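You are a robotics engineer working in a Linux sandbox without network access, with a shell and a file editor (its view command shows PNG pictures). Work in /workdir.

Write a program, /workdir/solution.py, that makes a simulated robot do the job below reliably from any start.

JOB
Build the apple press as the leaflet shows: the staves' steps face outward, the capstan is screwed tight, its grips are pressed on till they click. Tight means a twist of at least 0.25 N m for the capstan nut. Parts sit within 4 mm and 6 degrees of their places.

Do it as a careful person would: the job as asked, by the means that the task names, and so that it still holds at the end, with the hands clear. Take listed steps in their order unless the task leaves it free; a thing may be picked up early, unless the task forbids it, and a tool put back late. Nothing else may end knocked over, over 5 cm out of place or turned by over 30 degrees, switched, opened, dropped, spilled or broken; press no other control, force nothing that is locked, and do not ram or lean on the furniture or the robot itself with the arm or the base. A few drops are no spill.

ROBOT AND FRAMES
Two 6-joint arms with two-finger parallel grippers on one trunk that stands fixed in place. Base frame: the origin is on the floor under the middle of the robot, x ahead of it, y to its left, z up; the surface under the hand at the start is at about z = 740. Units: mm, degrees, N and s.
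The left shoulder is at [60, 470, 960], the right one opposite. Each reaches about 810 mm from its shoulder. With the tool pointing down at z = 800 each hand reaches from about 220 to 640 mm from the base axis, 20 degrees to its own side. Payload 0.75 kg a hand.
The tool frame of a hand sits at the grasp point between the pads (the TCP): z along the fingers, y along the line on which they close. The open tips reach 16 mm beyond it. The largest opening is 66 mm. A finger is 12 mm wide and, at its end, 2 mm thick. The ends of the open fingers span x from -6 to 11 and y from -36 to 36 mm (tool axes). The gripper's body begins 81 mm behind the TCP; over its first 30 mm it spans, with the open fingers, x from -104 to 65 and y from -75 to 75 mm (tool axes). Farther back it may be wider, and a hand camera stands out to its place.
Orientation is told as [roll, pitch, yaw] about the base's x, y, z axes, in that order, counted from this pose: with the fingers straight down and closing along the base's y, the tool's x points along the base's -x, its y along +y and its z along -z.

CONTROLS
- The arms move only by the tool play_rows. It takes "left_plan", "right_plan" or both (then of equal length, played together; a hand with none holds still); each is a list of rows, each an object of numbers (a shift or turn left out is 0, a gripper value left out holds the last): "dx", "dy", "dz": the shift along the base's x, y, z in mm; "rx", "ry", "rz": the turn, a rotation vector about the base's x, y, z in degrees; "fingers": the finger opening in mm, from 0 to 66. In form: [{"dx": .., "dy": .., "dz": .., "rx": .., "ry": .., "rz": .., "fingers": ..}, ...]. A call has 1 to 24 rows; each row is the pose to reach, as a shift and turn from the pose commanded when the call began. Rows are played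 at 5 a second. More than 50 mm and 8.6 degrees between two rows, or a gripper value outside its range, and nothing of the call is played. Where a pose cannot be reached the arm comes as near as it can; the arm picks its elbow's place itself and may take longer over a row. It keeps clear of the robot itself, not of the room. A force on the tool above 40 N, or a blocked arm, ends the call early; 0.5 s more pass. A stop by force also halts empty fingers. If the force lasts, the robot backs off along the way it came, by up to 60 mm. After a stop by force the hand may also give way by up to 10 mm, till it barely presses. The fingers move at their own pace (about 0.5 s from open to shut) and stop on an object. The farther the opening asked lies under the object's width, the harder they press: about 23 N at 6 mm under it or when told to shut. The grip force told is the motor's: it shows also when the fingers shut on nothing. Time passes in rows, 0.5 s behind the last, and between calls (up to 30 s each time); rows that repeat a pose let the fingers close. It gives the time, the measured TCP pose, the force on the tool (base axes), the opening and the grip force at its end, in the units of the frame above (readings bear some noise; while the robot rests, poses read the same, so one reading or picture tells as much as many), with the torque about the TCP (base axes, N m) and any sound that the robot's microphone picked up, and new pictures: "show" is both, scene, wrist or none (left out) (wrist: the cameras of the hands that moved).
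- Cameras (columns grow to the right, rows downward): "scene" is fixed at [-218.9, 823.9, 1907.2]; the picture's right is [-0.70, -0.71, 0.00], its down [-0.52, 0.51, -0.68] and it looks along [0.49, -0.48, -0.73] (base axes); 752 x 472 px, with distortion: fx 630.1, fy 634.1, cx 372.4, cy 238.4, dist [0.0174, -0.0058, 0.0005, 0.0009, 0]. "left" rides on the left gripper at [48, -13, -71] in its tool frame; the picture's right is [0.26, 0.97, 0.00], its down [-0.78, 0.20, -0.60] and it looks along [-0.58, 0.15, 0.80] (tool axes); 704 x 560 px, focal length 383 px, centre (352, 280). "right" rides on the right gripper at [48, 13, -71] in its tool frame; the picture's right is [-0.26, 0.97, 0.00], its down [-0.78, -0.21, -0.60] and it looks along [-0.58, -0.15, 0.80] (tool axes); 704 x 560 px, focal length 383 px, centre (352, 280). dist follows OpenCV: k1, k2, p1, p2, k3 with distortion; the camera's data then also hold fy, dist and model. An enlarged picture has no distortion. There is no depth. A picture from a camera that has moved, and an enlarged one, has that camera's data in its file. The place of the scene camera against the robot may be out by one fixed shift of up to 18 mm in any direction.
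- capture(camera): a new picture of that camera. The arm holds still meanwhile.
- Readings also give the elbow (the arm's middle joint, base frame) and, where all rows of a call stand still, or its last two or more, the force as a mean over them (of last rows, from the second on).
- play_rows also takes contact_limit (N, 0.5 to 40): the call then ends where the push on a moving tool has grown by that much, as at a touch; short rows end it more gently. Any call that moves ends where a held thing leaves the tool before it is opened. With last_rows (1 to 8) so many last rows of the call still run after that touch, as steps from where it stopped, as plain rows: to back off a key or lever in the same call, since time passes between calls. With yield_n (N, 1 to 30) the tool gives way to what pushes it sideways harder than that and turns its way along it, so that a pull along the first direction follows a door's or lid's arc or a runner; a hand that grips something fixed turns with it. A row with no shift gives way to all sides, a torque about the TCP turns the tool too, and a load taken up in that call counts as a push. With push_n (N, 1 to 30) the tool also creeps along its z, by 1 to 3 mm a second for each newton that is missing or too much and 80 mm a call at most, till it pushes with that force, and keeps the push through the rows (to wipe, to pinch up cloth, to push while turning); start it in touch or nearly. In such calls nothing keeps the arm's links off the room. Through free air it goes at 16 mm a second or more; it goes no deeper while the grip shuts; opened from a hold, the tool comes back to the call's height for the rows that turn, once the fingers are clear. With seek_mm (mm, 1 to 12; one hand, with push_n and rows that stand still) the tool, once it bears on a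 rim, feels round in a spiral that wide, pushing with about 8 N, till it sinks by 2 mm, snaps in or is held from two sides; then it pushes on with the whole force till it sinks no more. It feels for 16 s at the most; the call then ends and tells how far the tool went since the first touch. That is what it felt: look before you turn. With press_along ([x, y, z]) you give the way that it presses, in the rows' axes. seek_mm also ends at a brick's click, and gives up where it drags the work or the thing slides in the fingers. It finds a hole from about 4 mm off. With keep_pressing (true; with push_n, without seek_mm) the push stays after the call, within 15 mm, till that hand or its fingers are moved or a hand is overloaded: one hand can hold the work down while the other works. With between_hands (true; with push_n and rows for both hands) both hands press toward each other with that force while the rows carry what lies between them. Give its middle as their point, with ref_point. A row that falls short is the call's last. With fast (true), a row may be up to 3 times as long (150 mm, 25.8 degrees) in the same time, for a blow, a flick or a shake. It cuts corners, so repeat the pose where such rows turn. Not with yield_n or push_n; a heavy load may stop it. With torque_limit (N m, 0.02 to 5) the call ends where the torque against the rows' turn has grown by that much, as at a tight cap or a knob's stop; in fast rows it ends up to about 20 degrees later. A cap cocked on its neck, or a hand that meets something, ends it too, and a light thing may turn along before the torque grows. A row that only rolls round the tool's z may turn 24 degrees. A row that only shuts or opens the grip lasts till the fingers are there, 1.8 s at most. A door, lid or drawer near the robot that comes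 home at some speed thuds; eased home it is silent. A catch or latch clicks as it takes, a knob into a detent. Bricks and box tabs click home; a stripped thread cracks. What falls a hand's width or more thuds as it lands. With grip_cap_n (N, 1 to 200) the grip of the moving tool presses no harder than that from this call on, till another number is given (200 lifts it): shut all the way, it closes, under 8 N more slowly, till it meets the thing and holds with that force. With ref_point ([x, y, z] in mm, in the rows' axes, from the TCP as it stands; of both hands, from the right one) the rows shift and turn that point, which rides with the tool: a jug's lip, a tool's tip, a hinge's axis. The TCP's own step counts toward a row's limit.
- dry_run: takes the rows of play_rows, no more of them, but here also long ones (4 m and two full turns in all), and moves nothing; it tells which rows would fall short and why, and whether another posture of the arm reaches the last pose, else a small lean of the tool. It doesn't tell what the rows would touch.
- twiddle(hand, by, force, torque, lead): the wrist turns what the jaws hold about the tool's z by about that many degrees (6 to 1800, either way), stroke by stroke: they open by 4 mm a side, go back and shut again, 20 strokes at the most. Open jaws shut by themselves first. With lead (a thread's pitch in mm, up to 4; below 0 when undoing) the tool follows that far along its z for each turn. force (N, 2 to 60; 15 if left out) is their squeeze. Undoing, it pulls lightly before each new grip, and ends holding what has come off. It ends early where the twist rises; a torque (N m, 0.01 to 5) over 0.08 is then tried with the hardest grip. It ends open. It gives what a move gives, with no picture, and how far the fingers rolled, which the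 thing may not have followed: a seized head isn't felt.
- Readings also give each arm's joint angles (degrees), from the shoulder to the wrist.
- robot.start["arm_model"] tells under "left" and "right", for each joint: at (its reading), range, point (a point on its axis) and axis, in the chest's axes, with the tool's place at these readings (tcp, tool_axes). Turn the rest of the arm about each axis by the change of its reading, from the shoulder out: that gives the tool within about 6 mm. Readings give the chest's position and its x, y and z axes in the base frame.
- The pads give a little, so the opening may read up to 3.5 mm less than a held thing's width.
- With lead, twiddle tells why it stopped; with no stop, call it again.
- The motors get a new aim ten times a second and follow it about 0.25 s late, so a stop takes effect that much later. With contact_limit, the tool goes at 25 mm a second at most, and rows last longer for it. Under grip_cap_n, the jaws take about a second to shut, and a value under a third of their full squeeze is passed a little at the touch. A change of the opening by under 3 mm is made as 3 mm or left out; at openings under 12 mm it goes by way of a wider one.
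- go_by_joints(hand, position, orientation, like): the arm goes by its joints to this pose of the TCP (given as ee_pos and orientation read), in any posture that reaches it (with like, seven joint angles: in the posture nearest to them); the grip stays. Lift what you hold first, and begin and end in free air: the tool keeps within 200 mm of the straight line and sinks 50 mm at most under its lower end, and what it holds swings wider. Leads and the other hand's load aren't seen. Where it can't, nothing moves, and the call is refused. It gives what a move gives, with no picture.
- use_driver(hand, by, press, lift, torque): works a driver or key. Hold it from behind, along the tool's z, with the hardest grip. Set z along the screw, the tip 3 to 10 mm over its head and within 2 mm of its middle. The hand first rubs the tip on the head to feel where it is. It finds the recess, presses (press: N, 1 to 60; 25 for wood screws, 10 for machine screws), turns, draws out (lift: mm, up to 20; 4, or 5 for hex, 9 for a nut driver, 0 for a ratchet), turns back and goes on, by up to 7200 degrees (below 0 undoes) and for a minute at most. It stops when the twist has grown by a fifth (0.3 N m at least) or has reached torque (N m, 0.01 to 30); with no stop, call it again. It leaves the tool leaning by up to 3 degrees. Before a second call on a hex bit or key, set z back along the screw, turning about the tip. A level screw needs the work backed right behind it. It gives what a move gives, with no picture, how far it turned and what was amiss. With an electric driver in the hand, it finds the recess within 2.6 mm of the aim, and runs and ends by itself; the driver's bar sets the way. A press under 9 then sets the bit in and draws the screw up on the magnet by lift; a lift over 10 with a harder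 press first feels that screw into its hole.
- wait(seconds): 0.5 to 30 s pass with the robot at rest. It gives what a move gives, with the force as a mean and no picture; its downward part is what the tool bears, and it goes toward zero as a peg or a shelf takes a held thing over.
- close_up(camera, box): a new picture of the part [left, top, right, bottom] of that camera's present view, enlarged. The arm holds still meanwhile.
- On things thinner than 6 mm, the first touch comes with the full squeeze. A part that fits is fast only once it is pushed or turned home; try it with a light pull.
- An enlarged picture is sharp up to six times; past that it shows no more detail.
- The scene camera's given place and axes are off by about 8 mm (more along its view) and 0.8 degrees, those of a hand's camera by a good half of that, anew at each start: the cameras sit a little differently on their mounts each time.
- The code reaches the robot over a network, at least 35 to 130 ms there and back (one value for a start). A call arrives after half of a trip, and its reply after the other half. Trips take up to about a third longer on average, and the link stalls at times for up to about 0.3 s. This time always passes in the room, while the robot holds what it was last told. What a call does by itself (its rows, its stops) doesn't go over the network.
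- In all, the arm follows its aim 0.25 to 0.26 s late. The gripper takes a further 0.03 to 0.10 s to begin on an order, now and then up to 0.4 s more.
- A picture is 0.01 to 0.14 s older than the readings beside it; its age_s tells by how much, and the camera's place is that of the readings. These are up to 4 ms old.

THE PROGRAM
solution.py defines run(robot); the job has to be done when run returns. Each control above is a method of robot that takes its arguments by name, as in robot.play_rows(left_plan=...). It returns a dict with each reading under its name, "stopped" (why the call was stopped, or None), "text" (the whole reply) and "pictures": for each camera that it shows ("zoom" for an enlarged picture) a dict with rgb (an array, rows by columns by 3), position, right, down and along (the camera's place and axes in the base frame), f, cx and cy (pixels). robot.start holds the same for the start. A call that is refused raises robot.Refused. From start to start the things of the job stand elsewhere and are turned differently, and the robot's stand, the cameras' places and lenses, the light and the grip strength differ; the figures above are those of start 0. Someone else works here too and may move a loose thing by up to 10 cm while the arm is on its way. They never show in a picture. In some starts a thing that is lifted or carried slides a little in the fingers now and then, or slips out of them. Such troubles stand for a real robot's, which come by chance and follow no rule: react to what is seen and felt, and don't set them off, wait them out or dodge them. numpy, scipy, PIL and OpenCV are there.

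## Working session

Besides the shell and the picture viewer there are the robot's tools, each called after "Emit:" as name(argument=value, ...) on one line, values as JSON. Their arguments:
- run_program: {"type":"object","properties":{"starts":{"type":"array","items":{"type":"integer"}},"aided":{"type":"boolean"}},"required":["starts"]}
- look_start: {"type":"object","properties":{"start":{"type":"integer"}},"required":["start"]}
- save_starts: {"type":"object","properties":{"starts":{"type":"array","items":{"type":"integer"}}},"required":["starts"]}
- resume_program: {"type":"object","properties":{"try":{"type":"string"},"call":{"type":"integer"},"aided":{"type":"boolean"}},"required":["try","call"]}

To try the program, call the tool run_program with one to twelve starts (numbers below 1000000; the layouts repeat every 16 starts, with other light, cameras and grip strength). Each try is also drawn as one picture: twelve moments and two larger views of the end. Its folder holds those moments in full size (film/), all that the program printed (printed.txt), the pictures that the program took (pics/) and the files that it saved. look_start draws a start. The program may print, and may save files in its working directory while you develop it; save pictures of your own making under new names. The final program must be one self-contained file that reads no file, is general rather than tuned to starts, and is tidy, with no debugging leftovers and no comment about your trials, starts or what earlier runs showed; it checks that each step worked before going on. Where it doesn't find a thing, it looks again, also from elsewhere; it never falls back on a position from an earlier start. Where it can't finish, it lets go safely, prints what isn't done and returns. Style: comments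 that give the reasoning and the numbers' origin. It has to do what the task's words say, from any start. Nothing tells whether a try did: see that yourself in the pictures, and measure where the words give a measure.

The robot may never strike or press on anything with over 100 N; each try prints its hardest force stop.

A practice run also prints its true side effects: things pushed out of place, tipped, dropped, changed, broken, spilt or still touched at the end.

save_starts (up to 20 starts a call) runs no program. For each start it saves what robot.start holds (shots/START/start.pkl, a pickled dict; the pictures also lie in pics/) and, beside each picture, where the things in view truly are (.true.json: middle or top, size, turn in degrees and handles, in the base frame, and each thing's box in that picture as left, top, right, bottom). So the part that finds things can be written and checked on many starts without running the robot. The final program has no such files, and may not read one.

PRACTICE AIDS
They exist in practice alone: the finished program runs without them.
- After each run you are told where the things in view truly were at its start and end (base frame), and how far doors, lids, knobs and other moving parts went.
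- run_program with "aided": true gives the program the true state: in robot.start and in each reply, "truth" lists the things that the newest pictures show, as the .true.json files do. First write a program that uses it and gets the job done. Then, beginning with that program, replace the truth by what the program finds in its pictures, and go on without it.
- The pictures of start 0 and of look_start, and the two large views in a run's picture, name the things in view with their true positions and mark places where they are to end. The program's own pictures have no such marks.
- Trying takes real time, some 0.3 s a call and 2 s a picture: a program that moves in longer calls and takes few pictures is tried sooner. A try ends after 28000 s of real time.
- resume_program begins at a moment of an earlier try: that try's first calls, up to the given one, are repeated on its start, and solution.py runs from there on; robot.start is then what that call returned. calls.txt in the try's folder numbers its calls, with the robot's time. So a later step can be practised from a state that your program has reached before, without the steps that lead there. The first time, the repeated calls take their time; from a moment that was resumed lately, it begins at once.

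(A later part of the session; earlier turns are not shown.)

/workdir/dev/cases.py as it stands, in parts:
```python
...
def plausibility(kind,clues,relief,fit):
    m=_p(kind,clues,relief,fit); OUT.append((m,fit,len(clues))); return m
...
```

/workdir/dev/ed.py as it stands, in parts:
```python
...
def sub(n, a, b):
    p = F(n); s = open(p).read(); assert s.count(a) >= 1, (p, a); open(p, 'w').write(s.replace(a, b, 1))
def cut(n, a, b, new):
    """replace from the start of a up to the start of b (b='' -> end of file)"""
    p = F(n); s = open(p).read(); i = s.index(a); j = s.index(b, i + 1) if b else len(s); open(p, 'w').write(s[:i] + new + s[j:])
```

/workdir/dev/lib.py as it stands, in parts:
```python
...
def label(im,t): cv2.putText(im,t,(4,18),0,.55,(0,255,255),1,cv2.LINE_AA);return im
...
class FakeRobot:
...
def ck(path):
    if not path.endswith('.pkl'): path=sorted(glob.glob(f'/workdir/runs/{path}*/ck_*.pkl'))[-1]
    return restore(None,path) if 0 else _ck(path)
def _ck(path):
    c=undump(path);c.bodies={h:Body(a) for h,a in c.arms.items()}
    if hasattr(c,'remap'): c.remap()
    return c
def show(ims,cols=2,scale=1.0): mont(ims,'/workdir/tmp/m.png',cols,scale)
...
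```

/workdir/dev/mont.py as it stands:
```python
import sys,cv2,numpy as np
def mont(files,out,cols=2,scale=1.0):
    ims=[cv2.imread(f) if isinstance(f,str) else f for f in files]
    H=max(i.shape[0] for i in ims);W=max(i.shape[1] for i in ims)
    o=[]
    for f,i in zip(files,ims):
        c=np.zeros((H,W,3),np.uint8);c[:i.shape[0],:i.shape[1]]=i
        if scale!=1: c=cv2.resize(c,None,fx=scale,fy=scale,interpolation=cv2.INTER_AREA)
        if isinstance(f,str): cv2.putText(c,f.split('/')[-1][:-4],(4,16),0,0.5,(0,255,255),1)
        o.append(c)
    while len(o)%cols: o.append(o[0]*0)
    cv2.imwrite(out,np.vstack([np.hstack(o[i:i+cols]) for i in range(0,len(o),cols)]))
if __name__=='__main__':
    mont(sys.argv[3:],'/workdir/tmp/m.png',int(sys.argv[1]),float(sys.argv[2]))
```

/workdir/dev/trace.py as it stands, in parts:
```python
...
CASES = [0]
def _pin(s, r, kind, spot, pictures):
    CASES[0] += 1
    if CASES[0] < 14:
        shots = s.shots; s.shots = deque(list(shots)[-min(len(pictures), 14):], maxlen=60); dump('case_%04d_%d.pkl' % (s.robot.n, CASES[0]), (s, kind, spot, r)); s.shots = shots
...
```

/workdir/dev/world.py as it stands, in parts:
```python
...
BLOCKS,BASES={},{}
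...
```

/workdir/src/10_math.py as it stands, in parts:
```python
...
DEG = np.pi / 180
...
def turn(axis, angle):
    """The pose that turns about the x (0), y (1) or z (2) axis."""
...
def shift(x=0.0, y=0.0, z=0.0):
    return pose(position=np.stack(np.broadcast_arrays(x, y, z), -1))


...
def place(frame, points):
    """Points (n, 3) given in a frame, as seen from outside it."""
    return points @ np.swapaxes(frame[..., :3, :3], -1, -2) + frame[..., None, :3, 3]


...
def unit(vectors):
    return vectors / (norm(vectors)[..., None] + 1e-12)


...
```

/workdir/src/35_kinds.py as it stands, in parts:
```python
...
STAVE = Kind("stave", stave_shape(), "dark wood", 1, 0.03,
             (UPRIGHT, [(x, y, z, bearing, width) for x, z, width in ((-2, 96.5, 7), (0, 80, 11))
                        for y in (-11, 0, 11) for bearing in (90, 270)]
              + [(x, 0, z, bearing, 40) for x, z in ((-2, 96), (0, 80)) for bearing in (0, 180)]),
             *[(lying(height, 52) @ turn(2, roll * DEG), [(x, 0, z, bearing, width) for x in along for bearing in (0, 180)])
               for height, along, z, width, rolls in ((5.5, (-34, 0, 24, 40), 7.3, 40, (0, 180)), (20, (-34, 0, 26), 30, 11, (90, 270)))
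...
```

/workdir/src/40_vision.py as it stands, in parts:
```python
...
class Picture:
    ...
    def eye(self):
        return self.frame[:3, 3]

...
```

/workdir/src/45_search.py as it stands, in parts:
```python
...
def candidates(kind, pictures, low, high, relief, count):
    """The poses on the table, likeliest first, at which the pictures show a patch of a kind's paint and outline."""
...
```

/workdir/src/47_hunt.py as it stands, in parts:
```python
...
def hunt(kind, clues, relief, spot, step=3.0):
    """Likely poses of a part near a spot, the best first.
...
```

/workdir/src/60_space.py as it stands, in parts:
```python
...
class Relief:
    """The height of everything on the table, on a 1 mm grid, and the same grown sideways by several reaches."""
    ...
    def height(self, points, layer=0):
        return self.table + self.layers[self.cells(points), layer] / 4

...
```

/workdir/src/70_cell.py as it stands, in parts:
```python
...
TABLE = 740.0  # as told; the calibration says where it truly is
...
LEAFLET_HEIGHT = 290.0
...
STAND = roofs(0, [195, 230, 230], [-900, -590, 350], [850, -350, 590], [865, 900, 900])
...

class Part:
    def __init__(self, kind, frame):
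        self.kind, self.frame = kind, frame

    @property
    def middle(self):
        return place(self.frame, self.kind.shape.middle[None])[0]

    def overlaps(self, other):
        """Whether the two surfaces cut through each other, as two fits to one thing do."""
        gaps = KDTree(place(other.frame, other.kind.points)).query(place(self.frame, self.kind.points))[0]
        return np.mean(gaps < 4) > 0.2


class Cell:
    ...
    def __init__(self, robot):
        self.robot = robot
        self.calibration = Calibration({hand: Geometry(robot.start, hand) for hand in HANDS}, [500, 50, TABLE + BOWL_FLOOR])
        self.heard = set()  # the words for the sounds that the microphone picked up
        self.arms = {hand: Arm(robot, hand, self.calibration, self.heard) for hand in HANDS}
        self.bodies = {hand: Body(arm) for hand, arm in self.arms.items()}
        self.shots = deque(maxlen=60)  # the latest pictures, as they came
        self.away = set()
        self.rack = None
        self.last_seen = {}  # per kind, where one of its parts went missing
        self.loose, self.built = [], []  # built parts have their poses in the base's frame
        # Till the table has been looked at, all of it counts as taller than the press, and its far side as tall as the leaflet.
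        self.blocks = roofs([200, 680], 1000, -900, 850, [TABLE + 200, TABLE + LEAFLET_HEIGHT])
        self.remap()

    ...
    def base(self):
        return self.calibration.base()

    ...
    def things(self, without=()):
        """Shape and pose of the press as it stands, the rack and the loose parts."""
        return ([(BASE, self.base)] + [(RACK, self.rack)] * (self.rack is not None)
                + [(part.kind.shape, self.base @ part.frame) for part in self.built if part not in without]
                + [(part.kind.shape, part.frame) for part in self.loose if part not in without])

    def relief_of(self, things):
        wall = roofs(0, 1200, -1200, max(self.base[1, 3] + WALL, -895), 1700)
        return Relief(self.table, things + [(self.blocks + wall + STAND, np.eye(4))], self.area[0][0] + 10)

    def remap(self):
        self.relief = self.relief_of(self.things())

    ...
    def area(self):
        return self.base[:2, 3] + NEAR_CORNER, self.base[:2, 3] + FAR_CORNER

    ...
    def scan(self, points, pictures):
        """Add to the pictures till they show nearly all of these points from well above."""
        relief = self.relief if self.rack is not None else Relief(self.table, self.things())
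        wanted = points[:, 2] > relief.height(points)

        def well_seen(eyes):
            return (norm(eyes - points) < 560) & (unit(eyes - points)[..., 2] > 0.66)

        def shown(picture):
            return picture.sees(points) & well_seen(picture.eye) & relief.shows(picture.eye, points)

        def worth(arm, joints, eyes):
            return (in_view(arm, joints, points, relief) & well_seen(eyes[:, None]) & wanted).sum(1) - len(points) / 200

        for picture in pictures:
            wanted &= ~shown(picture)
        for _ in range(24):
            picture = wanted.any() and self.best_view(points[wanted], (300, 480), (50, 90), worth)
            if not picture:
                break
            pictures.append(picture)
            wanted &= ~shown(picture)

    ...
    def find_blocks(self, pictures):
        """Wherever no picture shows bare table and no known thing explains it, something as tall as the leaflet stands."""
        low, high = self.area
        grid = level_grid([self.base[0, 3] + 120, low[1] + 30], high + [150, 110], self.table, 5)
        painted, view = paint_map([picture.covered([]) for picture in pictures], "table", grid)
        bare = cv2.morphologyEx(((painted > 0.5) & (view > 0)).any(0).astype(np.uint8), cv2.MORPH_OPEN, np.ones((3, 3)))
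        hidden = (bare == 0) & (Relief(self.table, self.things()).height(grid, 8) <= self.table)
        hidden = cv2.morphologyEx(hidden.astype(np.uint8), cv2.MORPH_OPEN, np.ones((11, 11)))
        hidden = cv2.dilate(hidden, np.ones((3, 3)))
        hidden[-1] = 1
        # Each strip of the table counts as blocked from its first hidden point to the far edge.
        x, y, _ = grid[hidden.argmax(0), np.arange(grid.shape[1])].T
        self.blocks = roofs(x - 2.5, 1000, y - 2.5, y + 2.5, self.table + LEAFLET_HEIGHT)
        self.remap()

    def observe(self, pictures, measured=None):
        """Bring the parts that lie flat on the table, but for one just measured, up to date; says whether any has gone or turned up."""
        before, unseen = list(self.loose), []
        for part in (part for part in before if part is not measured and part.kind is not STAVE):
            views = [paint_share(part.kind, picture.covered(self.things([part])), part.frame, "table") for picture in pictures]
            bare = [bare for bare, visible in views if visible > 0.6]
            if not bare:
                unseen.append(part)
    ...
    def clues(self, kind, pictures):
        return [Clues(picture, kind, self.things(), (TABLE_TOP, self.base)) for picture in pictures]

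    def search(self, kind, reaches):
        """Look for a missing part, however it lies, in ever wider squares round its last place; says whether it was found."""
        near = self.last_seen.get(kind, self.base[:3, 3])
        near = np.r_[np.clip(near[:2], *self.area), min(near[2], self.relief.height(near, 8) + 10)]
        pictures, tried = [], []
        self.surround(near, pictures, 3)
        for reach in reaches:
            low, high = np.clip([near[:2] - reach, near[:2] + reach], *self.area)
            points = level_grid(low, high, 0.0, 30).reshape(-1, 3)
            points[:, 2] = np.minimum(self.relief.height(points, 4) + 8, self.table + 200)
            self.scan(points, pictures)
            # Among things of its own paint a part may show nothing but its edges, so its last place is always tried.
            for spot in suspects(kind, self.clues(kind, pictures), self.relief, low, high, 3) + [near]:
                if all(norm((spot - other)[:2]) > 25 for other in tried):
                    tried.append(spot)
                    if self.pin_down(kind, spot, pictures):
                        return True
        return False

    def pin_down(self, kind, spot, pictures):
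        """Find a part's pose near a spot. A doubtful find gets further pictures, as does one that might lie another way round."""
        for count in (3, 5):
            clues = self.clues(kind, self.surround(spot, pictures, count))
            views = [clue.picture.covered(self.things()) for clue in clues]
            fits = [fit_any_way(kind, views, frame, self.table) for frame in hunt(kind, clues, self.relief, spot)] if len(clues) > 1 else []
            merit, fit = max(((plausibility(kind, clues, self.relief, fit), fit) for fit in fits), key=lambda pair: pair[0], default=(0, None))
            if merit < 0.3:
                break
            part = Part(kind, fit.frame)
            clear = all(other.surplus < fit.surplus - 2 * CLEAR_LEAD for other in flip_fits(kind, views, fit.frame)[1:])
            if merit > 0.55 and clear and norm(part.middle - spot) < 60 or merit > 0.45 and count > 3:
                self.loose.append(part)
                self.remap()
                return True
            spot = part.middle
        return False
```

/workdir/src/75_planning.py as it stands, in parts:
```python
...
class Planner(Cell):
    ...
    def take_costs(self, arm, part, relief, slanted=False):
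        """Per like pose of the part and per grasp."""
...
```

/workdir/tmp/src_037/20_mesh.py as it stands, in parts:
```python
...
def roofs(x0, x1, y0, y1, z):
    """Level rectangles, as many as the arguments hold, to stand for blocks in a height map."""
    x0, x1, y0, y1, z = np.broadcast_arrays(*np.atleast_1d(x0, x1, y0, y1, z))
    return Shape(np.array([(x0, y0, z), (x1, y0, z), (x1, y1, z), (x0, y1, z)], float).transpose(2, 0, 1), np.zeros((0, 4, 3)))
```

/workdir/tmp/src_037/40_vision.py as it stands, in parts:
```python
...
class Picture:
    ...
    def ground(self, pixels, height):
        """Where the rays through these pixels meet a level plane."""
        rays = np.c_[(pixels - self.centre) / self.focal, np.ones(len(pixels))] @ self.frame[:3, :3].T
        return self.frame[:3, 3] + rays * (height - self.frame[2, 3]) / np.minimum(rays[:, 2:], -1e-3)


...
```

View /workdir/tmp/m.png

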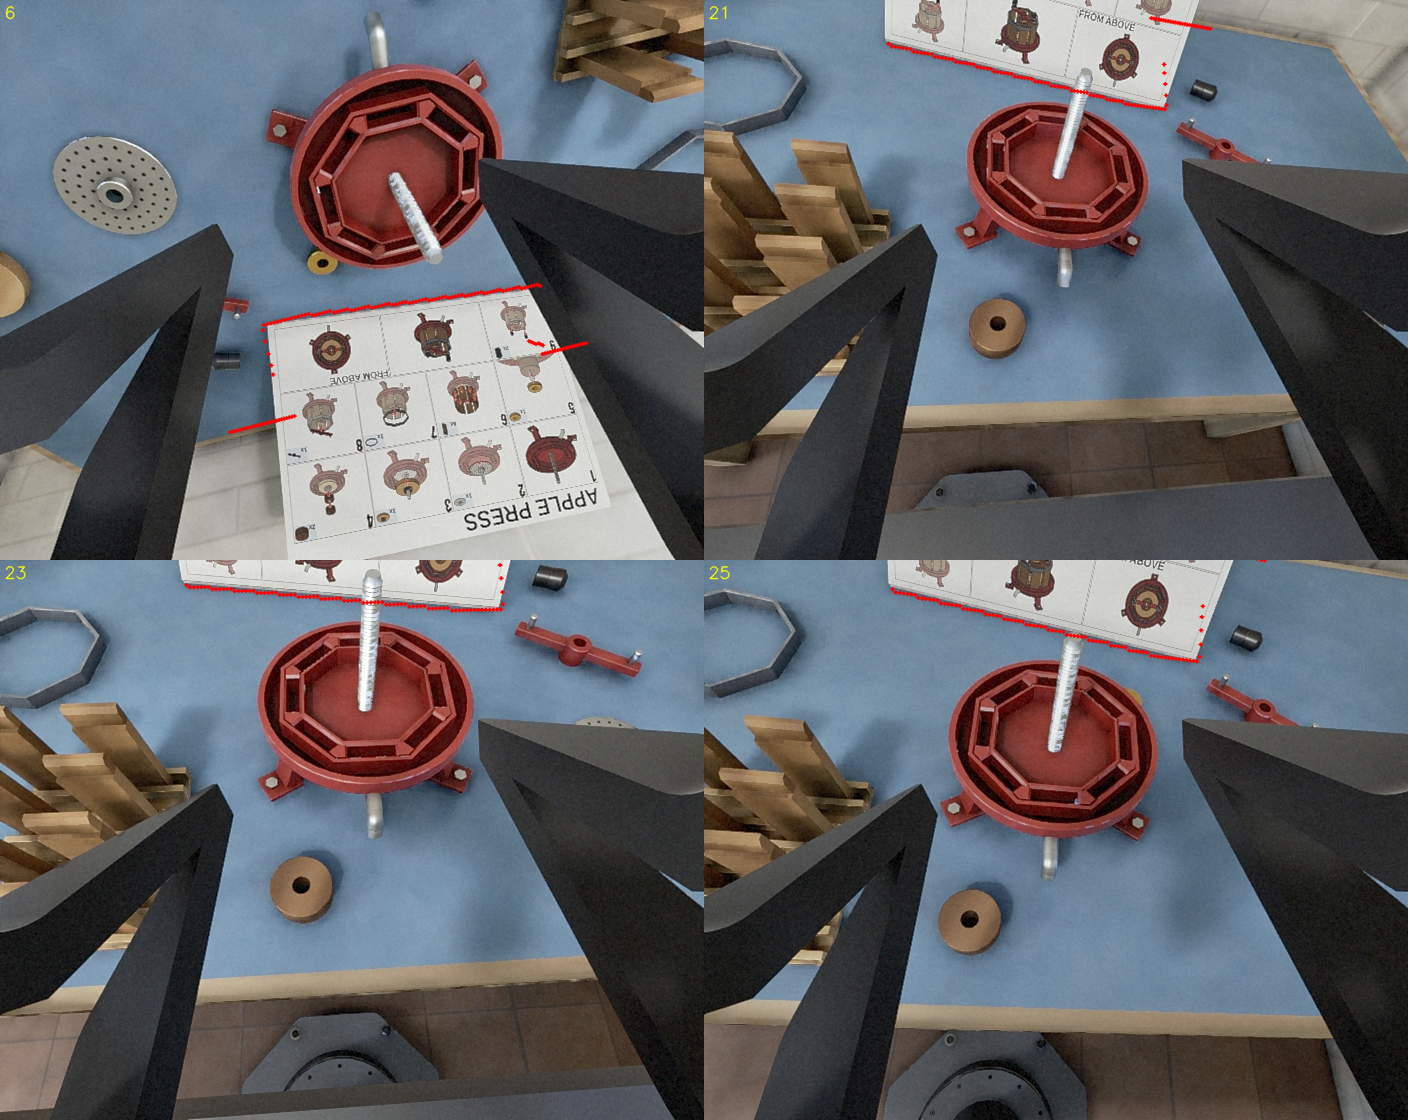

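```bash
cd /workdir && cat > /tmp/e.py <<'E'
from lib import *
from scipy.optimize import least_squares
ims=[]
for n in range(16):
    s=FakeRobot(n).start['pictures']['scene']
    rgb=s['rgb']; K=np.array([[s['f'],0,s['cx']],[0,s.get('fy',s['f']),s['cy']],[0,0,1]])
    im=cv2.undistort(np.ascontiguousarray(rgb[...,::-1]),K,np.array(s['dist'],float))
    R=np.array([s['right'],s['down'],s['along']]); eye=np.array(s['position'])
    def proj(P):
        l=(P-eye)@R.T; return l[...,:2]/l[...,2:]*[K[0,0],K[1,1]]+K[:2,2]
    g=cv2.GaussianBlur(im.min(2),(0,0),.7).astype(np.float32)
    def quad(v):
        x,y,yaw,w,h,lean=v
        T=shift(x,y,742)@turn(2,yaw*DEG)@turn(1,lean*DEG)
        return proj(place(T,np.array([[0,w/2,0],[0,-w/2,0],[0,-w/2,h],[0,w/2,h]])))
    def score(v,d):
        q=quad(v); c=q.mean(0); tot=0
        for a,b in zip(q,np.roll(q,-1,0)):
            p=a+(b-a)*np.linspace(.03,.97,40)[:,None]; nrm=unit((b-a)[::-1]*[1,-1]); nrm=nrm*np.sign(nrm@(c-a))
            f=lambda p:cv2.remap(g,p[None].astype(np.float32),None,cv2.INTER_LINEAR,borderMode=cv2.BORDER_REPLICATE)[0]
            tot+=np.clip(f(p+nrm*d)-f(p-nrm*d),-10,30).mean()
        return tot
    from world import BASES,BLOCKS
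    if n not in BLOCKS: continue
    F=BLOCKS[n].faces.reshape(-1,3); near=F[(F[:,0]<BASES[n][0]+330)&(abs(F[:,1]-BASES[n][1])<400)]
    v0=np.array([np.median(near[:,0]),np.median(near[:,1]),0,420,300,30.])
    from scipy.optimize import differential_evolution as de
    r=de(lambda v:-score(v,2.),list(zip(v0-[50,70,20,30,40,20],v0+[50,70,20,30,40,20])),seed=1,popsize=25,maxiter=150,tol=1e-3,polish=False)
    print(n,r.x.round(1),round(-r.fun), (r.x[:2]-BASES[n]).round(),flush=True)
    cv2.polylines(im,[np.round(quad(r.x)*16).astype(np.int32)],True,(0,0,255),1,cv2.LINE_AA,4); ims.append(label(im[:,:450].copy(),str(n)))
show(ims,4,.7)
E
time dev/x /tmp/e.py
```

```text
0 [696.9 253.6   5.3 421.7 320.8  23.4] 108 [217. 106.]
1 [739.2 -87.3   7.2 428.2 304.6  30.5] 88 [ 254. -142.]
2 [741.9  15.2   6.7 424.5 303.8  30.9] 120 [253. -30.]
3 [720.7 154.8   5.1 427.6 309.9  27.7] 107 [234.   5.]
4 [716.4  24.2   8.5 410.9 301.5  30.9] 120 [228. -25.]
5 [ 727.1 -107.5   -8.3  429.   305.3   30.6] 120 [ 191. -111.]
6 [719.6  27.3 -15.  429.5 306.2  30.2] 120 [238.  79.]
7 [697.4 190.6   1.7 421.5 317.8  27.4] 113 [215.  40.]
8 [ 757.1 -116.2   -8.6  423.   296.7   32.1] 120 [214. -27.]
9 [765.8 159.2  -5.9 419.3 310.6  27.8] 120 [229. -38.]
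11 [718.1   6.   -5.7 416.9 302.8  30.3] 120 [237. -91.]
real	0m20.208s
user	0m20.290s
sys	0m0.107s
```

```bash
cd /workdir; cat src/45_search.py src/47_hunt.py; grep -n "def roofs" -A10 src/20_mesh.py; head -30 src/10_math.py
```

```text
# ---------------------------------------------------------------- finding things by their paint

CLEAR_LEAD = 10.0  # in edge samples: a wrong flip of a stave leads by 3 at most in a picture, the right one by about 18


def level_grid(low, high, height, step=MAP_STEP):
    x, y = np.meshgrid(np.arange(low[0], high[0], step), np.arange(low[1], high[1], step), indexing="ij")
    return np.stack([x, y, np.full(x.shape, height)], -1)


def paint_map(pictures, paint, grid):
    """Per picture and point of a grid, whether it has the paint there, and how good its view is."""
    painted, view = np.zeros((2, len(pictures)) + grid.shape[:2], np.float32)
    for k, picture in enumerate(pictures):
        pixels, rays = picture.project(grid), picture.eye - grid
        view[k] = sample(picture.clear, pixels) * unit(rays)[..., 2] ** 2 * (400 / norm(rays)) ** 2
        painted[k] = picture.image.painted(paint, pixels)
    return painted, view


def paint_share(kind, picture, frame, paint=None):
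    """The share of a part's visible surface that has a paint, or its own, and the share of its near side that is visible."""
    points = place(frame, kind.points)
    eye = picture.eye
    facing = dot(kind.normals @ frame[:3, :3].T, unit(eye - points))
    points, facing = points[facing > 0.2], facing[facing > 0.2]
    seen = picture.sees(points)
    if not seen.any():
        return 0.0, 0.0
    painted = picture.image.painted(paint or kind.paint, picture.project(points[seen])[None])[0]
    return np.average(painted, weights=facing[seen]), facing[seen].sum() / facing.sum()


def candidates(kind, pictures, low, high, relief, count):
    """The poses on the table, likeliest first, at which the pictures show a patch of a kind's paint and outline."""
    found, table = [], relief.table
    for level, patterns in kind.footprints:
        grid = level_grid(low, high, table + level)
        painted, view = paint_map(pictures, kind.paint, grid)
        evidence = (((2 * painted - 1) * view).sum(0) - 0.02) / (view.sum(0) + 0.05)  # what no picture shows counts against
        scores = np.array([cv2.filter2D(evidence, -1, pattern, borderType=cv2.BORDER_CONSTANT) for _, pattern in patterns])
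        best = scores.max(0) * (relief.height(grid) < table + 200)  # the leaflet has pictures of the parts
        for _ in range(count):
            cell = np.unravel_index(best.argmax(), best.shape)
            found.append((best[cell], shift(*grid[cell][:2], table) @ patterns[scores[:, cell[0], cell[1]].argmax()][0]))
            best[norm(grid - grid[cell]) < max(0.5 * kind.shape.radius, 20)] = 0
    return [frame for score, frame in sorted(found, key=lambda item: -item[0]) if score > 0.4]


def resting_doubt(kind, frame, sideways, yaw):
    """The doubt of a part at rest; an upright round one has no yaw to find."""
    spins, tilt = kind.sides == ROUND and abs(frame[2, 2]) > 0.9, 0.4 if kind.is_level(frame) else 2.0
    return respread(spread(sideways, sideways, 1.5, tilt, tilt, 0.1 if spins else yaw), frame)


def reversed_pose(kind, frame):
    """The same place with the part turned end for end about the vertical."""
    middle = place(frame, kind.shape.middle[None])[0]
    return shift(*middle) @ turn(2, np.pi) @ shift(*-middle) @ frame


def measure(kind, pictures, frame, sideways, yaw, visible=0.4):
    """A resting part's fit in the picture that shows it best, or None if it isn't there.

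    It is tried both ways round where that matters. True parts find over half of their
    edges, chance matches about a third.
    """
    middle = place(frame, kind.shape.middle[None])[0]
    views = [(paint_share(kind, picture, frame)[1], picture) for picture in pictures]
    views = sorted((view for view in views if view[0] > visible), key=lambda view: norm(view[1].eye - middle) / view[0] ** 2)
    guesses = [frame] if kind.sides > 1 and abs(frame[2, 2]) > 0.9 else [frame, reversed_pose(kind, frame)]
    for _, picture in views[:3]:
        fits = [fit_shape(kind.shape, [picture], guess, resting_doubt(kind, guess, sideways, yaw)) for guess in guesses]
        fit = fits[-1] if fits[-1].surplus > fits[0].surplus + CLEAR_LEAD else fits[0]
        if fit.share > 0.47 and paint_share(kind, picture, fit.frame)[0] > 0.45:
            return fit
    return None


# ---------------------------------------------------------------- finding a part that lies anyhow

def family(paint):
    return "any wood" if "wood" in paint else paint


def render(picture, things):
    """Per pixel: one over the depth of the nearest of these things, its number counted from 1, and its face's normal."""
    width, height = picture.size
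    nearness, owner = np.zeros((height, width), np.float32), np.zeros((height, width), np.uint8)
    normals = np.zeros((height, width, 3), np.float32)
    across, down = ((np.arange(size) - centre) / picture.focal for size, centre in zip(picture.size, picture.centre))
    for number, (shape, frame) in enumerate(things, 1):
        local = place(inverse(picture.frame) @ frame, shape.faces)
        local = local[(dot(face_normals(local), local[:, 0]) < -0.01) & (local[..., 2].min(1) > 5)]
        for face, normal, corners in zip(local, face_normals(local), picture.pixels(local)):
            (left, top), (right, bottom) = np.clip([corners.min(0), corners.max(0) + 2], 0, picture.size).astype(int)
            if left < right and top < bottom:
                mask, window = np.zeros((bottom - top, right - left), np.uint8), np.s_[top:bottom, left:right]
                cv2.fillConvexPoly(mask, np.round(16 * (corners - [left, top])).astype(np.int32), 1, shift=4)
                plane = (normal[0] * across[left:right] + normal[1] * down[top:bottom, None] + normal[2]) / (normal @ face[0])
                plane = mask * plane.clip(1 / face[:, 2].max(), 1 / face[:, 2].min())
                nearer = plane > nearness[window]
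                nearness[window][nearer], owner[window][nearer], normals[window][nearer] = plane[nearer], number, normal
    return nearness, owner, normals


class Clues:
    """What a picture shows of a kind's paint, and of edges, that the known things don't explain."""

    def __init__(self, picture, kind, things, table_top):
        self.picture, self.shape = picture, kind.shape
        self.nearness, owner, normals = render(picture, things)

        def span(values):
            return cv2.morphologyEx(values, cv2.MORPH_GRADIENT, np.ones((3, 3)))

        borders = (span(owner) > 0) | (span(normals).max(2) > 0.4) | (span(self.nearness) > 0.04 * self.nearness)
        self.unexplained = cv2.dilate(borders.astype(np.uint8), np.ones((3, 3))) == 0
        # The evidence is 1 for the part's paint where another is due, -1 for that other, and 0 where the two are alike.
        paints = np.array(["table"] + [family(PAINT_OF.get(shape, "any wood")) for shape, _ in things])
        pixels = np.indices(picture.size // 2).T * 2.0
        due = sum(picture.image.suits(paint, pixels) * (paints == paint)[owner[::2, ::2]] for paint in set(paints))
        evidence = picture.image.suits(family(kind.paint), pixels) - np.maximum(due, picture.image.suits("table", pixels))
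        # The floor round the table has the colour of wood.
        counts = self.unexplained & ((owner > 0) | (render(picture, [table_top])[0] > 0))
        self.evidence = np.where(counts[::2, ::2], evidence, np.minimum(evidence, 0)).astype(np.float32)

    @cached_property
    def distances(self):
        return edges_of(self.picture.image).distances(np.pi, self.unexplained)

    def look_up(self, local):
        """For points in the camera's frame: row, column, and whether they lie in plain view."""
        column, row = np.moveaxis(np.round(self.picture.pixels(local).clip(0, self.picture.size - 1)).astype(int), -1, 0)
        return row, column, (self.picture.clear[row, column] > 0) & (self.nearness[row, column] * (local[..., 2] - 3) < 1)

    def edge_scores(self, frames, slack):
        """For many poses, the share of the outline that has an edge within slack mm, less what chance gives."""
        edges = self.shape.edges[RANDOM.permutation(len(self.shape.edges))[:200]]
        points, tangents, left, right = edges[dot(np.cross(edges[:, 2], edges[:, 3]), edges[:, 1]) > 0].transpose(1, 0, 2)
        to_camera = inverse(self.picture.frame) @ frames
        left_seen, right_seen = (inverse(to_camera)[:, :3, 3] @ side.T > dot(side, points) for side in (left, right))
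        which, k = np.nonzero((left_seen != right_seen) | left_seen & (dot(left, right) < 0.85))
        local, heading = place(to_camera, points)[which, k], (tangents @ to_camera[:, :3, :3].transpose(0, 2, 1))[which, k]
        along = heading[:, :2] * local[:, 2:] - local[:, :2] * heading[:, 2:]
        layer = np.round(np.arctan2(-along[:, 0], along[:, 1]) * len(self.distances) / np.pi).astype(int) % len(self.distances)
        row, column, seen = self.look_up(local)
        near = np.maximum(1 - self.distances[layer, row, column] / 4 / np.clip(slack * self.picture.focal / local[:, 2], 2, 60), 0)
        return np.bincount(which, seen * (near - 0.2), len(frames)) * len(frames) / len(which)


def paint_evidence(clues, points):
    """Whether the part fills these points, from -1 to 1. One picture that sees past a point outweighs three that don't."""
    total, views = np.zeros((2,) + points.shape[:-1])
    for clue in clues:
        row, column, seen = clue.look_up(place(inverse(clue.picture.frame), points))
        evidence = clue.evidence[row // 2, column // 2] * seen
        total, views = total + np.minimum(evidence, 3 * evidence), views + seen
    return np.maximum(total / np.maximum(views, 2), -1)


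def suspects(kind, clues, relief, low, high, count):
    """The places, likeliest first, at which a kind's paint lies unexplained on the table or on top of things."""
    grid = level_grid(low, high, 0.0, 4)
    grid[..., 2] = relief.height(grid)
    best = np.max([paint_evidence(clues, grid + rise * UP) for rise in (2, 7, 14, 24)], 0).clip(0)
    best = cv2.GaussianBlur(best * (grid[..., 2] < relief.table + 200), (0, 0), kind.shape.radius / 8)
    found = []
    while len(found) < count and best.max() > 0.03:
        found.append(grid[np.unravel_index(best.argmax(), best.shape)] + 10 * UP)
        best[norm((grid - found[-1])[..., :2]) < kind.shape.radius + 25] = 0
    return found


def hunt(kind, clues, relief, spot, step=3.0):
    """Likely poses of a part near a spot, the best first.

    Random poses are bred to fill the space that has the part's paint in every picture, and
    then to lay their outlines on the pictures' edges. They are handled about the part's middle.
    """
    reach, middle = kind.shape.radius + 50, shift(*kind.shape.middle)
    floor = level_grid(spot - reach, spot + reach, relief.table, step)
    top = min(relief.height(floor).max(), relief.table + 180) + 1.5 * kind.shape.radius
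    grid = floor[:, :, None] + np.arange(1, top - relief.table, step)[:, None] * UP
    volume = np.where(grid[..., 2] > relief.height(grid) - 3, paint_evidence(clues, grid), -1)
    volume = np.pad(volume, 1, constant_values=-0.7)
    points = place(inverse(middle), kind.points - 1.0 * kind.normals)[RANDOM.permutation(len(kind.points))[:48]]
    extent = np.diag(points.std(0))

    def bulk(frames):
        cells = np.clip((place(frames, points) - grid[0, 0, 0]) / step + 1.5, 0, np.array(volume.shape) - 1).astype(int)
        return volume[cells[..., 0], cells[..., 1], cells[..., 2]].mean(1)

    def unlike(frames, scores, cell, count):
        """The best pose of each cell of a grid over place and attitude, in which a part and its flips fall together."""
        frames = frames[np.argsort(-scores)[:20 * count]]
        attitude = (frames[:, :3, :3] @ extent @ frames[:, :3, :3].transpose(0, 2, 1)).reshape(-1, 9)
        first = np.unique(np.round(np.c_[frames[:, :3, 3], attitude] / cell), axis=0, return_index=True)[1]
        return frames[np.sort(first)[:count]]

    def bred(frames, sway, count):
        steps = RANDOM.normal(size=(count, 6)) * sway * np.repeat([1, 1.5 / kind.shape.radius], 3) * RANDOM.uniform(0.3, 1, (count, 1))
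        return np.r_[frames, frames[RANDOM.integers(len(frames), size=count)] @ nudge(steps)]

    # Half of the poses start from the usual ways of lying, half from any attitude.
    count, chance = 30000, np.maximum(volume[1:-1, 1:-1, 1:-1].ravel() + 0.05, 1e-4) ** 2
    attitudes = np.r_[turn(2, RANDOM.uniform(0, 2 * np.pi, count)) @ pose(kind.rests[RANDOM.integers(len(kind.rests), size=count), :3, :3]),
                      pose(Rotation.from_quat(RANDOM.normal(size=(count, 4))).as_matrix())]
    frames = (pose(position=grid.reshape(-1, 3)[RANDOM.choice(len(chance), 2 * count, p=chance / chance.sum())])
              @ attitudes @ pose(position=-points[RANDOM.integers(len(points), size=2 * count)]))
    for sway in (9, 6):
        frames = bred(unlike(frames, bulk(frames), 12, 1500), sway, count)
    frames = unlike(frames, bulk(frames), 5, 6000)
    for slack in (7, 6, 5, 4, 3, 2.5, 2, 1.5):
        scores = sum(clue.edge_scores(frames @ inverse(middle), slack) for clue in clues) / len(clues) + 0.3 * bulk(frames)
        best = unlike(frames, scores, 1.5 * slack, 30 * int(slack))
        frames = bred(best, 0.7 * slack, 3000)
    return unlike(best, -np.arange(len(best)), 12, 3) @ inverse(middle)


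def flip_fits(kind, pictures, frame):
    """Fits held close to a pose and to each of its flips, so that they differ only in the edges that tell these apart."""
    return [refine(kind.shape, pictures, guess, guess, spread(*[0.3] * 6), (0.6,)) for guess in map(kind.plain, frame @ kind.flips)]


def fit_any_way(kind, pictures, frame, table):
    """The best fit near a pose or any of its flips. If one that lies level on the table is nearly as good, that is taken."""
    guesses = [kind.plain(guess) for guess in frame @ kind.flips]
    doubt = spread(1.5, 1.5, 1.5, 3, 3, 0.1 if kind.sides == ROUND else 3)
    choices = [(1.0, fit_shape(kind.shape, pictures, guess, doubt, tries=400)) for guess in guesses]
    for guess in guesses:
        level = kind.levelled(guess, table)
        if kind.astray(guess, level) < 12:
            choices.append((1.15, fit_shape(kind.shape, pictures, level, resting_doubt(kind, level, 2, 4), tries=400)))
    fit = max(choices, key=lambda choice: choice[0] * choice[1].surplus)[1]
    return max(flip_fits(kind, pictures, fit.frame), key=lambda fit: fit.surplus)


def plausibility(kind, clues, relief, fit):
    """A fit's share of edges found, less what speaks against it.

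    That is wrong paint, cutting into things, floating, or lying at the leaflet, whose drawings look like parts.
    """
    points = place(fit.frame, kind.points - 1.0 * kind.normals)
    above = points[:, 2] - relief.height(points)
    return (fit.share * min(fit.count / 100, 1) + 0.3 * min(paint_evidence(clues, points).mean(), 0.2)
            - 2 * np.mean(above < -5) - 0.03 * max(relief.clearance(points).min() - 5, 0)
            - 0.15 * (relief.height(points, 7).max() > relief.table + 250))
110:def roofs(x0, x1, y0, y1, z):
111-    """Level rectangles, as many as the arguments hold, to stand for blocks in a height map."""
112-    x0, x1, y0, y1, z = np.broadcast_arrays(*np.atleast_1d(x0, x1, y0, y1, z))
113-    return Shape(np.array([(x0, y0, z), (x1, y0, z), (x1, y1, z), (x0, y1, z)], float).transpose(2, 0, 1), np.zeros((0, 4, 3)))
"""Builds the apple press with two soft arms.

The arms' readings are some degrees off, so each arm first calibrates itself on the
bolted-down press base. Parts are then found by colour and measured by fitting edge
models to pictures: on the table, again in the fingers, and once more in their place.
The base lies beyond the reach of an upright hand, so every grasp is planned, leaning
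as far as reach demands and checked against a height map of the table.

Lengths are mm. Angles are radians unless written with DEG. Poses are 4x4 matrices.
"""
import copy
import re
from collections import Counter, deque
from contextlib import suppress
from functools import cached_property, lru_cache, partial
from itertools import product

import cv2
import numpy as np
from scipy.optimize import least_squares
from scipy.sparse.csgraph import dijkstra
from scipy.spatial import KDTree
from scipy.spatial.transform import Rotation

DEG = np.pi / 180
HANDS = ("left", "right")
UP = np.array([0.0, 0.0, 1.0])
RANDOM = np.random.default_rng(0)
```

```bash
cd /workdir && cat dev/ed.py && cat > /tmp/e.py <<'E'
from ed import *
sub('70','''        self.blocks = roofs([200, 680], 1000, -900, 850, [TABLE + 200, TABLE + LEAFLET_HEIGHT])
''','''        self.blocks = self.easel = roofs([200, 680], 1000, -900, 850, [TABLE + 200, TABLE + LEAFLET_HEIGHT])
''')
sub('70','''things + [(self.blocks + wall + STAND, np.eye(4))], self.area[0][0] + 10)
''','''things + [(self.easel + wall + STAND, np.eye(4))], self.area[0][0] + 10)

    def hunting_ground(self):
        """The relief with the leaflet as an upright block, so that its drawings aren't taken for parts."""
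        return self.relief_of(self.things() + [(self.blocks, np.eye(4))])
''')
sub('70','''        self.blocks = roofs(x - 2.5, 1000, y - 2.5, y + 2.5, self.table + LEAFLET_HEIGHT)
        self.remap()
''','''        self.blocks = roofs(x - 2.5, 1000, y - 2.5, y + 2.5, self.table + LEAFLET_HEIGHT)
        # The nearest of these points line the leaflet's foot. It leans back from there by 30 degrees; a hand may count on 25.
        near, depths = x < x.min() + 110, np.arange(0, 121, 12)
        foot = np.polyval(theilslopes(x[near], y[near], method="joint")[:2], y)
        starts = np.maximum(x[:, None], np.where(x > foot - 15, foot, 0)[:, None] + depths)
        strip, step = np.nonzero(np.diff(starts, append=np.inf))
        self.easel = roofs(starts[strip, step] - 2.5, 1000, y[strip] - 2.5, y[strip] + 2.5,
                           self.table + LEAFLET_HEIGHT - (depths[-1] - depths[step]) / np.tan(25 * DEG))
        self.remap()
''')
sub('10','from scipy.spatial.transform import Rotation\n','from scipy.spatial.transform import Rotation\nfrom scipy.stats import theilslopes\n')
sub('70','''        relief = self.relief if self.rack is not None else Relief(self.table, self.things())
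''','''        relief = self.hunting_ground() if self.rack is not None else Relief(self.table, self.things())
''')
E
grep -n "self.relief" src/70_cell.py
```

```text
import glob
def F(n): return glob.glob('/workdir/src/%s*.py' % n)[0] if n[0].isdigit() else '/workdir/dev/' + n
def sub(n, a, b):
    p = F(n); s = open(p).read(); assert s.count(a) >= 1, (p, a); open(p, 'w').write(s.replace(a, b, 1))
def cut(n, a, b, new):
    """replace from the start of a up to the start of b (b='' -> end of file)"""
    p = F(n); s = open(p).read(); i = s.index(a); j = s.index(b, i + 1) if b else len(s); open(p, 'w').write(s[:i] + new + s[j:])
74:        self.relief = self.relief_of(self.things())
97:            room = np.min([body.room(self.relief, postures, gap)[0] for gap in np.linspace(arm.gap, fingers, 5)], 0)
101:        arm.travel(body.route(self.relief, joints, arm.gap if fingers is None else fingers, cargo), fingers, speed)
114:        return joints[self.bodies[arm.hand].clearance(self.relief, joints, OPEN) > 15]
212:        relief = self.relief if self.rack is not None else Relief(self.table, self.things())
236:        points[:, 2] = np.maximum(points[:, 2], self.relief.height(points) + 8)
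243:            return value(in_view(arm, joints, points, self.relief), eyes) - 0.1
246:            values = [value(picture.sees(points) & self.relief.shows(picture.eye, points), picture.eye) for picture in pictures]
262:                self.relief = Relief(self.table, self.things())  # without the blocks that were only assumed
308:            frames = candidates(kind, pictures, *self.area, self.relief, count + 2) if count else []
338:        near = np.r_[np.clip(near[:2], *self.area), min(near[2], self.relief.height(near, 8) + 10)]
344:            points[:, 2] = np.minimum(self.relief.height(points, 4) + 8, self.table + 200)
347:            for spot in suspects(kind, self.clues(kind, pictures), self.relief, low, high, 3) + [near]:
359:            fits = [fit_any_way(kind, views, frame, self.table) for frame in hunt(kind, clues, self.relief, spot)] if len(clues) > 1 else []
360:            merit, fit = max(((plausibility(kind, clues, self.relief, fit), fit) for fit in fits), key=lambda pair: pair[0], default=(0, None))
```

```bash
cd /workdir && cat >> /tmp/e.py <<'E'
sub('70','''                self.relief = Relief(self.table, self.things())  # without the blocks that were only assumed
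''','''                self.blocks = self.easel = STAND  # the others were only assumed
''')
sub('70','candidates(kind, pictures, *self.area, self.relief, count + 2)','candidates(kind, pictures, *self.area, self.hunting_ground(), count + 2)')
sub('70','''        near = self.last_seen.get(kind, self.base[:3, 3])
        near = np.r_[np.clip(near[:2], *self.area), min(near[2], self.relief.height(near, 8) + 10)]
''','''        near, ground = self.last_seen.get(kind, self.base[:3, 3]), self.hunting_ground()
        near = np.r_[np.clip(near[:2], *self.area), min(near[2], self.relief.height(near, 8) + 10)]
''')
sub('70','np.minimum(self.relief.height(points, 4) + 8, self.table + 200)','np.minimum(ground.height(points, 4) + 8, self.table + 200)')
sub('70','self.clues(kind, pictures), self.relief, low, high, 3)','self.clues(kind, pictures), ground, low, high, 3)')
sub('70','self.pin_down(kind, spot, pictures):','self.pin_down(kind, spot, pictures, ground):')
sub('70','def pin_down(self, kind, spot, pictures):','def pin_down(self, kind, spot, pictures, ground):')
sub('70','hunt(kind, clues, self.relief, spot)','hunt(kind, clues, ground, spot)')
sub('70','plausibility(kind, clues, self.relief, fit)','plausibility(kind, clues, ground, fit)')
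sub('trace.py','def _pin(s, r, kind, spot, pictures):','def _pin(s, r, kind, spot, pictures, ground):')
E
dev/x /tmp/e.py; cat dev/hook.py | tail -45; cat dev/cases.py
```

```text
            if r.get('stopped') or odd: print('  #%d' % s.n, name, r.get('stopped'), odd)
            return r
        return call
class Pk(pickle.Pickler):
    def persistent_id(s, o):
        if isinstance(o, Spy): return ('robot',)
        if isinstance(o, type) and globals().get(o.__name__) is o: return ('g', o.__name__)
        if type(o).__name__ == 'Kind': return ('kind', o.name)
        if isinstance(o, (Relief, Body)): return ('none',)
        if isinstance(o, Picture): return ('pic', dict(rgb=cv2.imencode('.png', o.image.rgb)[1].tobytes(), f=o.focal, cx=o.centre[0] + .5, cy=o.centre[1] + .5), o.frame)
        if isinstance(o, np.ndarray) and o.dtype == np.uint8 and o.ndim == 3: return ('im', cv2.imencode('.png', o)[1].tobytes())
class Upk(pickle.Unpickler):
    robot = None
    def persistent_load(s, p):
        dec = lambda b: cv2.imdecode(np.frombuffer(b, np.uint8), 1)
        if p[0] == 'robot': return s.robot
        if p[0] == 'g': return globals()[p[1]]
        if p[0] == 'kind': return KINDS[p[1]]
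        if p[0] == 'im': return dec(p[1])
        if p[0] == 'pic': return Picture({**p[1], 'rgb': dec(p[1]['rgb'])}, p[2])
def dump(name, x):
    with open(name, 'wb') as f: Pk(f).dump(x)
def undump(name, robot=None):
    u = Upk(open(name, 'rb')); u.robot = robot; return u.load()
def checkpoint(c, tag=''):
    dump('ck_%04d.pkl' % c.robot.n, c); print('checkpoint', c.robot.n, tag)
def restore(robot, path):
    robot.n = int(path.split('_')[-1][:-4]) if robot else 0; c = undump(path, robot); c.bodies = {h: Body(a) for h, a in c.arms.items()}
    if hasattr(c, 'remap'): c.remap()
    return c
def truth(c, name=None):
    for t in c.robot.last.get('truth', []):
        if name is None or t['name'] == name: print('   TRUE', t['name'], t['centre'], t['yaw'], t['tilt'])
def zoomview(c, arm, target, dist, el, bearing, half):
    q = vantage_points(arm, target, dist, el, 20000); eye = (arm.geometry.tool(q) @ c.calibration.mount(arm.hand))[:, :3, 3] - target
    q = q[np.argsort(abs(wrap(np.arctan2(eye[:, 1], eye[:, 0]) - bearing * DEG)))]
    q = c.free_postures(arm, q, 200); c.go(arm, q[0], OPEN); p = c.shoot(arm)
    uv = p.project(target[None])[0]; h = half * p.focal / norm(p.frame[:3, 3] - target)
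    bx = [max(uv[0] - h * 1.257, 0), max(uv[1] - h, 0), min(uv[0] + h * 1.257, 704), min(uv[1] + h, 560)]
    d = c.robot.close_up(camera=arm.hand, box=[int(v) for v in bx])['pictures']['zoom']; c.shots.append((arm.hand, d, arm.gap))
def old2new(c):
    k = c.calibration; k.values[26] += 2; k.guess[26] += 2; k.views = [(h, q, T @ shift(z=2), w) for h, q, T, w in k.views]
    for p in c.built:
        if p.kind is STAVE: p.frame[2, 3] = 0
    c.remap(); return c
"""re-run pin_down on saved cases: dev/x cases.py glob..."""
from lib import *
def true_of(run,n,kind,near):
    try: log=undump(f'/workdir/runs/{run}/log.pkl')
    except Exception: return None
    T=[t for e in log if n-12<=e['n']<=n+8 for t in e['r'].get('truth',[]) or [] if t['name']==kind.name]
    return T and min(T,key=lambda t:norm(np.subtract(t['centre'],near)))
_p=plausibility
def plausibility(kind,clues,relief,fit):
    m=_p(kind,clues,relief,fit); OUT.append((m,fit,len(clues))); return m
import lib; lib.plausibility=plausibility
for g in sys.argv[1:]:
  for f in sorted(glob.glob('/workdir/runs/'+g)):
    c,kind,spot,r=undump(f); c.bodies={h:Body(a) for h,a in c.arms.items()}
    old=c.loose.pop() if r else None
    c.remap(); c.best_view=lambda *a:None; OUT=[]; t=time.time()
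    ps=[c.picture(*s) for s in c.shots]; ok=c.pin_down(kind,spot,ps); p=c.loose[-1] if ok else None
    m,fit,n=max([o for o in OUT if o[2]==OUT[-1][2]],key=lambda o:o[0]) if OUT else (0,None,0)
    tr=true_of(f.split('/')[-2],int(f.split('_')[-2]),kind,p.middle if p else spot)
    lead=p and (lambda F:np.array([F[0].surplus-x.surplus for x in F[1:]]).round())(flip_fits(kind,[q.covered(c.things([p])) for q in c.surround(p.middle,ps,n)],p.frame))
    print(f[14:-4],kind.name[-6:],'%.0fs'%(time.time()-t),'old',old and (old.middle.round(),old.frame[2,:3].round(2)),'new %.2f/%d'%(m,n),p and (p.middle.round(),p.frame[2,:3].round(2),lead),'true',tr and (np.round(tr['centre']),round(tr['yaw']),round(tr.get('tilt',0))),flush=True)
```

```bash
cd /workdir && cat > /tmp/e.py <<'E'
from ed import *
cut('70','''        # The nearest of these points line''','''        self.remap()

    def observe''','''        self.easel = easel(x, y, self.table)
''')
sub('70','''class Part:
''','''def easel(x, y, table):
    """Steps over the leaflet, from where strips of the table are blocked. It leans back by 30 degrees; a hand may count on 25."""
    near, depths = x < x.min() + 110, np.arange(0, 121, 12)
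    foot = np.polyval(theilslopes(x[near], y[near], method="joint")[:2], y)
    # What stands in front of the line of its foot is something else, and keeps its whole height.
    starts = np.maximum(x[:, None], np.where(x > foot - 15, foot, 0)[:, None] + depths)
    strip, step = np.nonzero(np.diff(starts, append=np.inf))
    return roofs(starts[strip, step] - 2.5, 1000, y[strip] - 2.5, y[strip] + 2.5,
                 table + LEAFLET_HEIGHT - (depths[-1] - depths[step]) / np.tan(25 * DEG))


class Part:
''')
sub('hook.py','''def restore(robot, path):''','''def upgrade(c):
    if not hasattr(c, 'easel'): c.easel = easel(c.blocks.faces[:, 0, 0] + 2.5, c.blocks.faces[:, 0, 1] + 2.5, c.table)
def restore(robot, path):''')
sub('hook.py','''    if hasattr(c, 'remap'): c.remap()
    return c
def truth''','''    upgrade(c); c.remap()
    return c
def truth''')
sub('lib.py',"    if hasattr(c,'remap'): c.remap()\n","    upgrade(c); c.remap()\n")
sub('cases.py',"c.remap(); c.best_view","upgrade(c); c.remap(); c.best_view")
sub('cases.py',"c.pin_down(kind,spot,ps)","c.pin_down(kind,spot,ps,c.hunting_ground())")
sub('world.py',"    c.remap(); return c","    del c.easel; upgrade(c) if n in BLOCKS else setattr(c,'easel',c.blocks)\n    c.remap(); return c")
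E
dev/x /tmp/e.py; cat > /tmp/e.py <<'E'
from lib import *
ims=[]
for r in ['042_start61','042_start49','042_start52','042_start54','042_start55','042_start58','040_start57','040_start59','040_start48','040_start56','040_start60','040_start53']:
    c=ck(sorted(glob.glob(f'/workdir/runs/{r}/ck_*.pkl'))[0])
    t=time.time(); c.remap(); t=time.time()-t
    h=c.relief.layers[:,0].reshape(1750,850)/4
    im=cv2.applyColorMap(np.clip(h*.75+25*(h>0),0,255).astype(np.uint8),cv2.COLORMAP_TURBO)[200:1650,100:850]
    ims.append(label(cv2.resize(np.ascontiguousarray(np.rot90(np.flipud(im))),None,fx=.36,fy=.36,interpolation=cv2.INTER_AREA),r))
    print(r,'%.2f'%t,len(c.easel.faces),[(p.kind.name[-6:],p.middle[:2].round().tolist(),round(min(c.take_costs(a,p,c.relief).min() for a in c.arms.values()),1)) for p in c.loose if p.kind is not STAVE and p.middle[0]>c.base[0,3]+60])
show(ims,3,1)
E
dev/x /tmp/e.py | sed 's/np.float64//g'
```

```text
042_start61 0.07 1119 [('t hoop', [620.0, 327.0], (0.4)), ('an nut', [595.0, -310.0], (0.5)), ('collar', [597.0, -141.0], (1.8)), ('n grip', [730.0, -318.0], (inf))]
042_start49 0.04 1164 [('t hoop', [587.0, 378.0], (0.4)), ('an nut', [594.0, -411.0], (0.5)), ('collar', [636.0, -72.0], (3.3)), ('n grip', [556.0, -294.0], (0.5)), ('n grip', [643.0, -146.0], (2.0))]
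042_start52 0.04 1115 [('t hoop', [567.0, 287.0], (0.4)), ('an nut', [594.0, -85.0], (2.0)), (' block', [711.0, -306.0], (1.2))]
042_start54 0.04 993 [('an nut', [597.0, -169.0], (0.6)), ('collar', [640.0, -302.0], (1.5)), ('n grip', [716.0, -254.0], (inf))]
042_start55 0.04 1132 [('t hoop', [566.0, 361.0], (0.4)), ('an nut', [575.0, 21.0], (3.1)), (' block', [637.0, -239.0], (0.7)), ('collar', [706.0, -300.0], (2.0)), ('n grip', [611.0, -77.0], (1.6))]
042_start58 0.04 1120 [('t hoop', [578.0, 321.0], (0.4)), ('an nut', [565.0, -104.0], (0.6)), ('collar', [577.0, 6.0], (2.8))]
040_start57 0.04 1127 [('t hoop', [697.0, 499.0], (0.5)), ('an nut', [672.0, 80.0], (inf)), (' block', [638.0, -331.0], (0.5)), ('n grip', [598.0, 57.0], (inf)), ('n grip', [652.0, -219.0], (0.7))]
040_start59 0.04 1139 [(' board', [717.0, -361.0], (1.4)), ('t hoop', [687.0, 354.0], (0.6)), ('an nut', [557.0, -94.0], (0.7)), ('collar', [633.0, 44.0], (inf)), ('n grip', [570.0, -220.0], (0.6))]
040_start48 0.04 1181 [('an nut', [586.0, 16.0], (2.3)), (' block', [554.0, -270.0], (0.4))]
040_start56 0.04 1123 [('t hoop', [607.0, 284.0], (0.4)), ('an nut', [671.0, -564.0], (0.6)), ('collar', [618.0, -457.0], (1.2)), ('n grip', [652.0, -154.0], (inf))]
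040_start60 0.04 1114 [('t hoop', [603.0, 413.0], (0.4)), ('an nut', [598.0, -213.0], (0.7)), (' block', [666.0, 211.0], (0.9)), ('collar', [609.0, -429.0], (1.2))]
040_start53 0.04 1129 [('t hoop', [682.0, 231.0], (0.6)), (' block', [608.0, -110.0], (1.2)), ('n grip', [624.0, -425.0], (0.5))]
```

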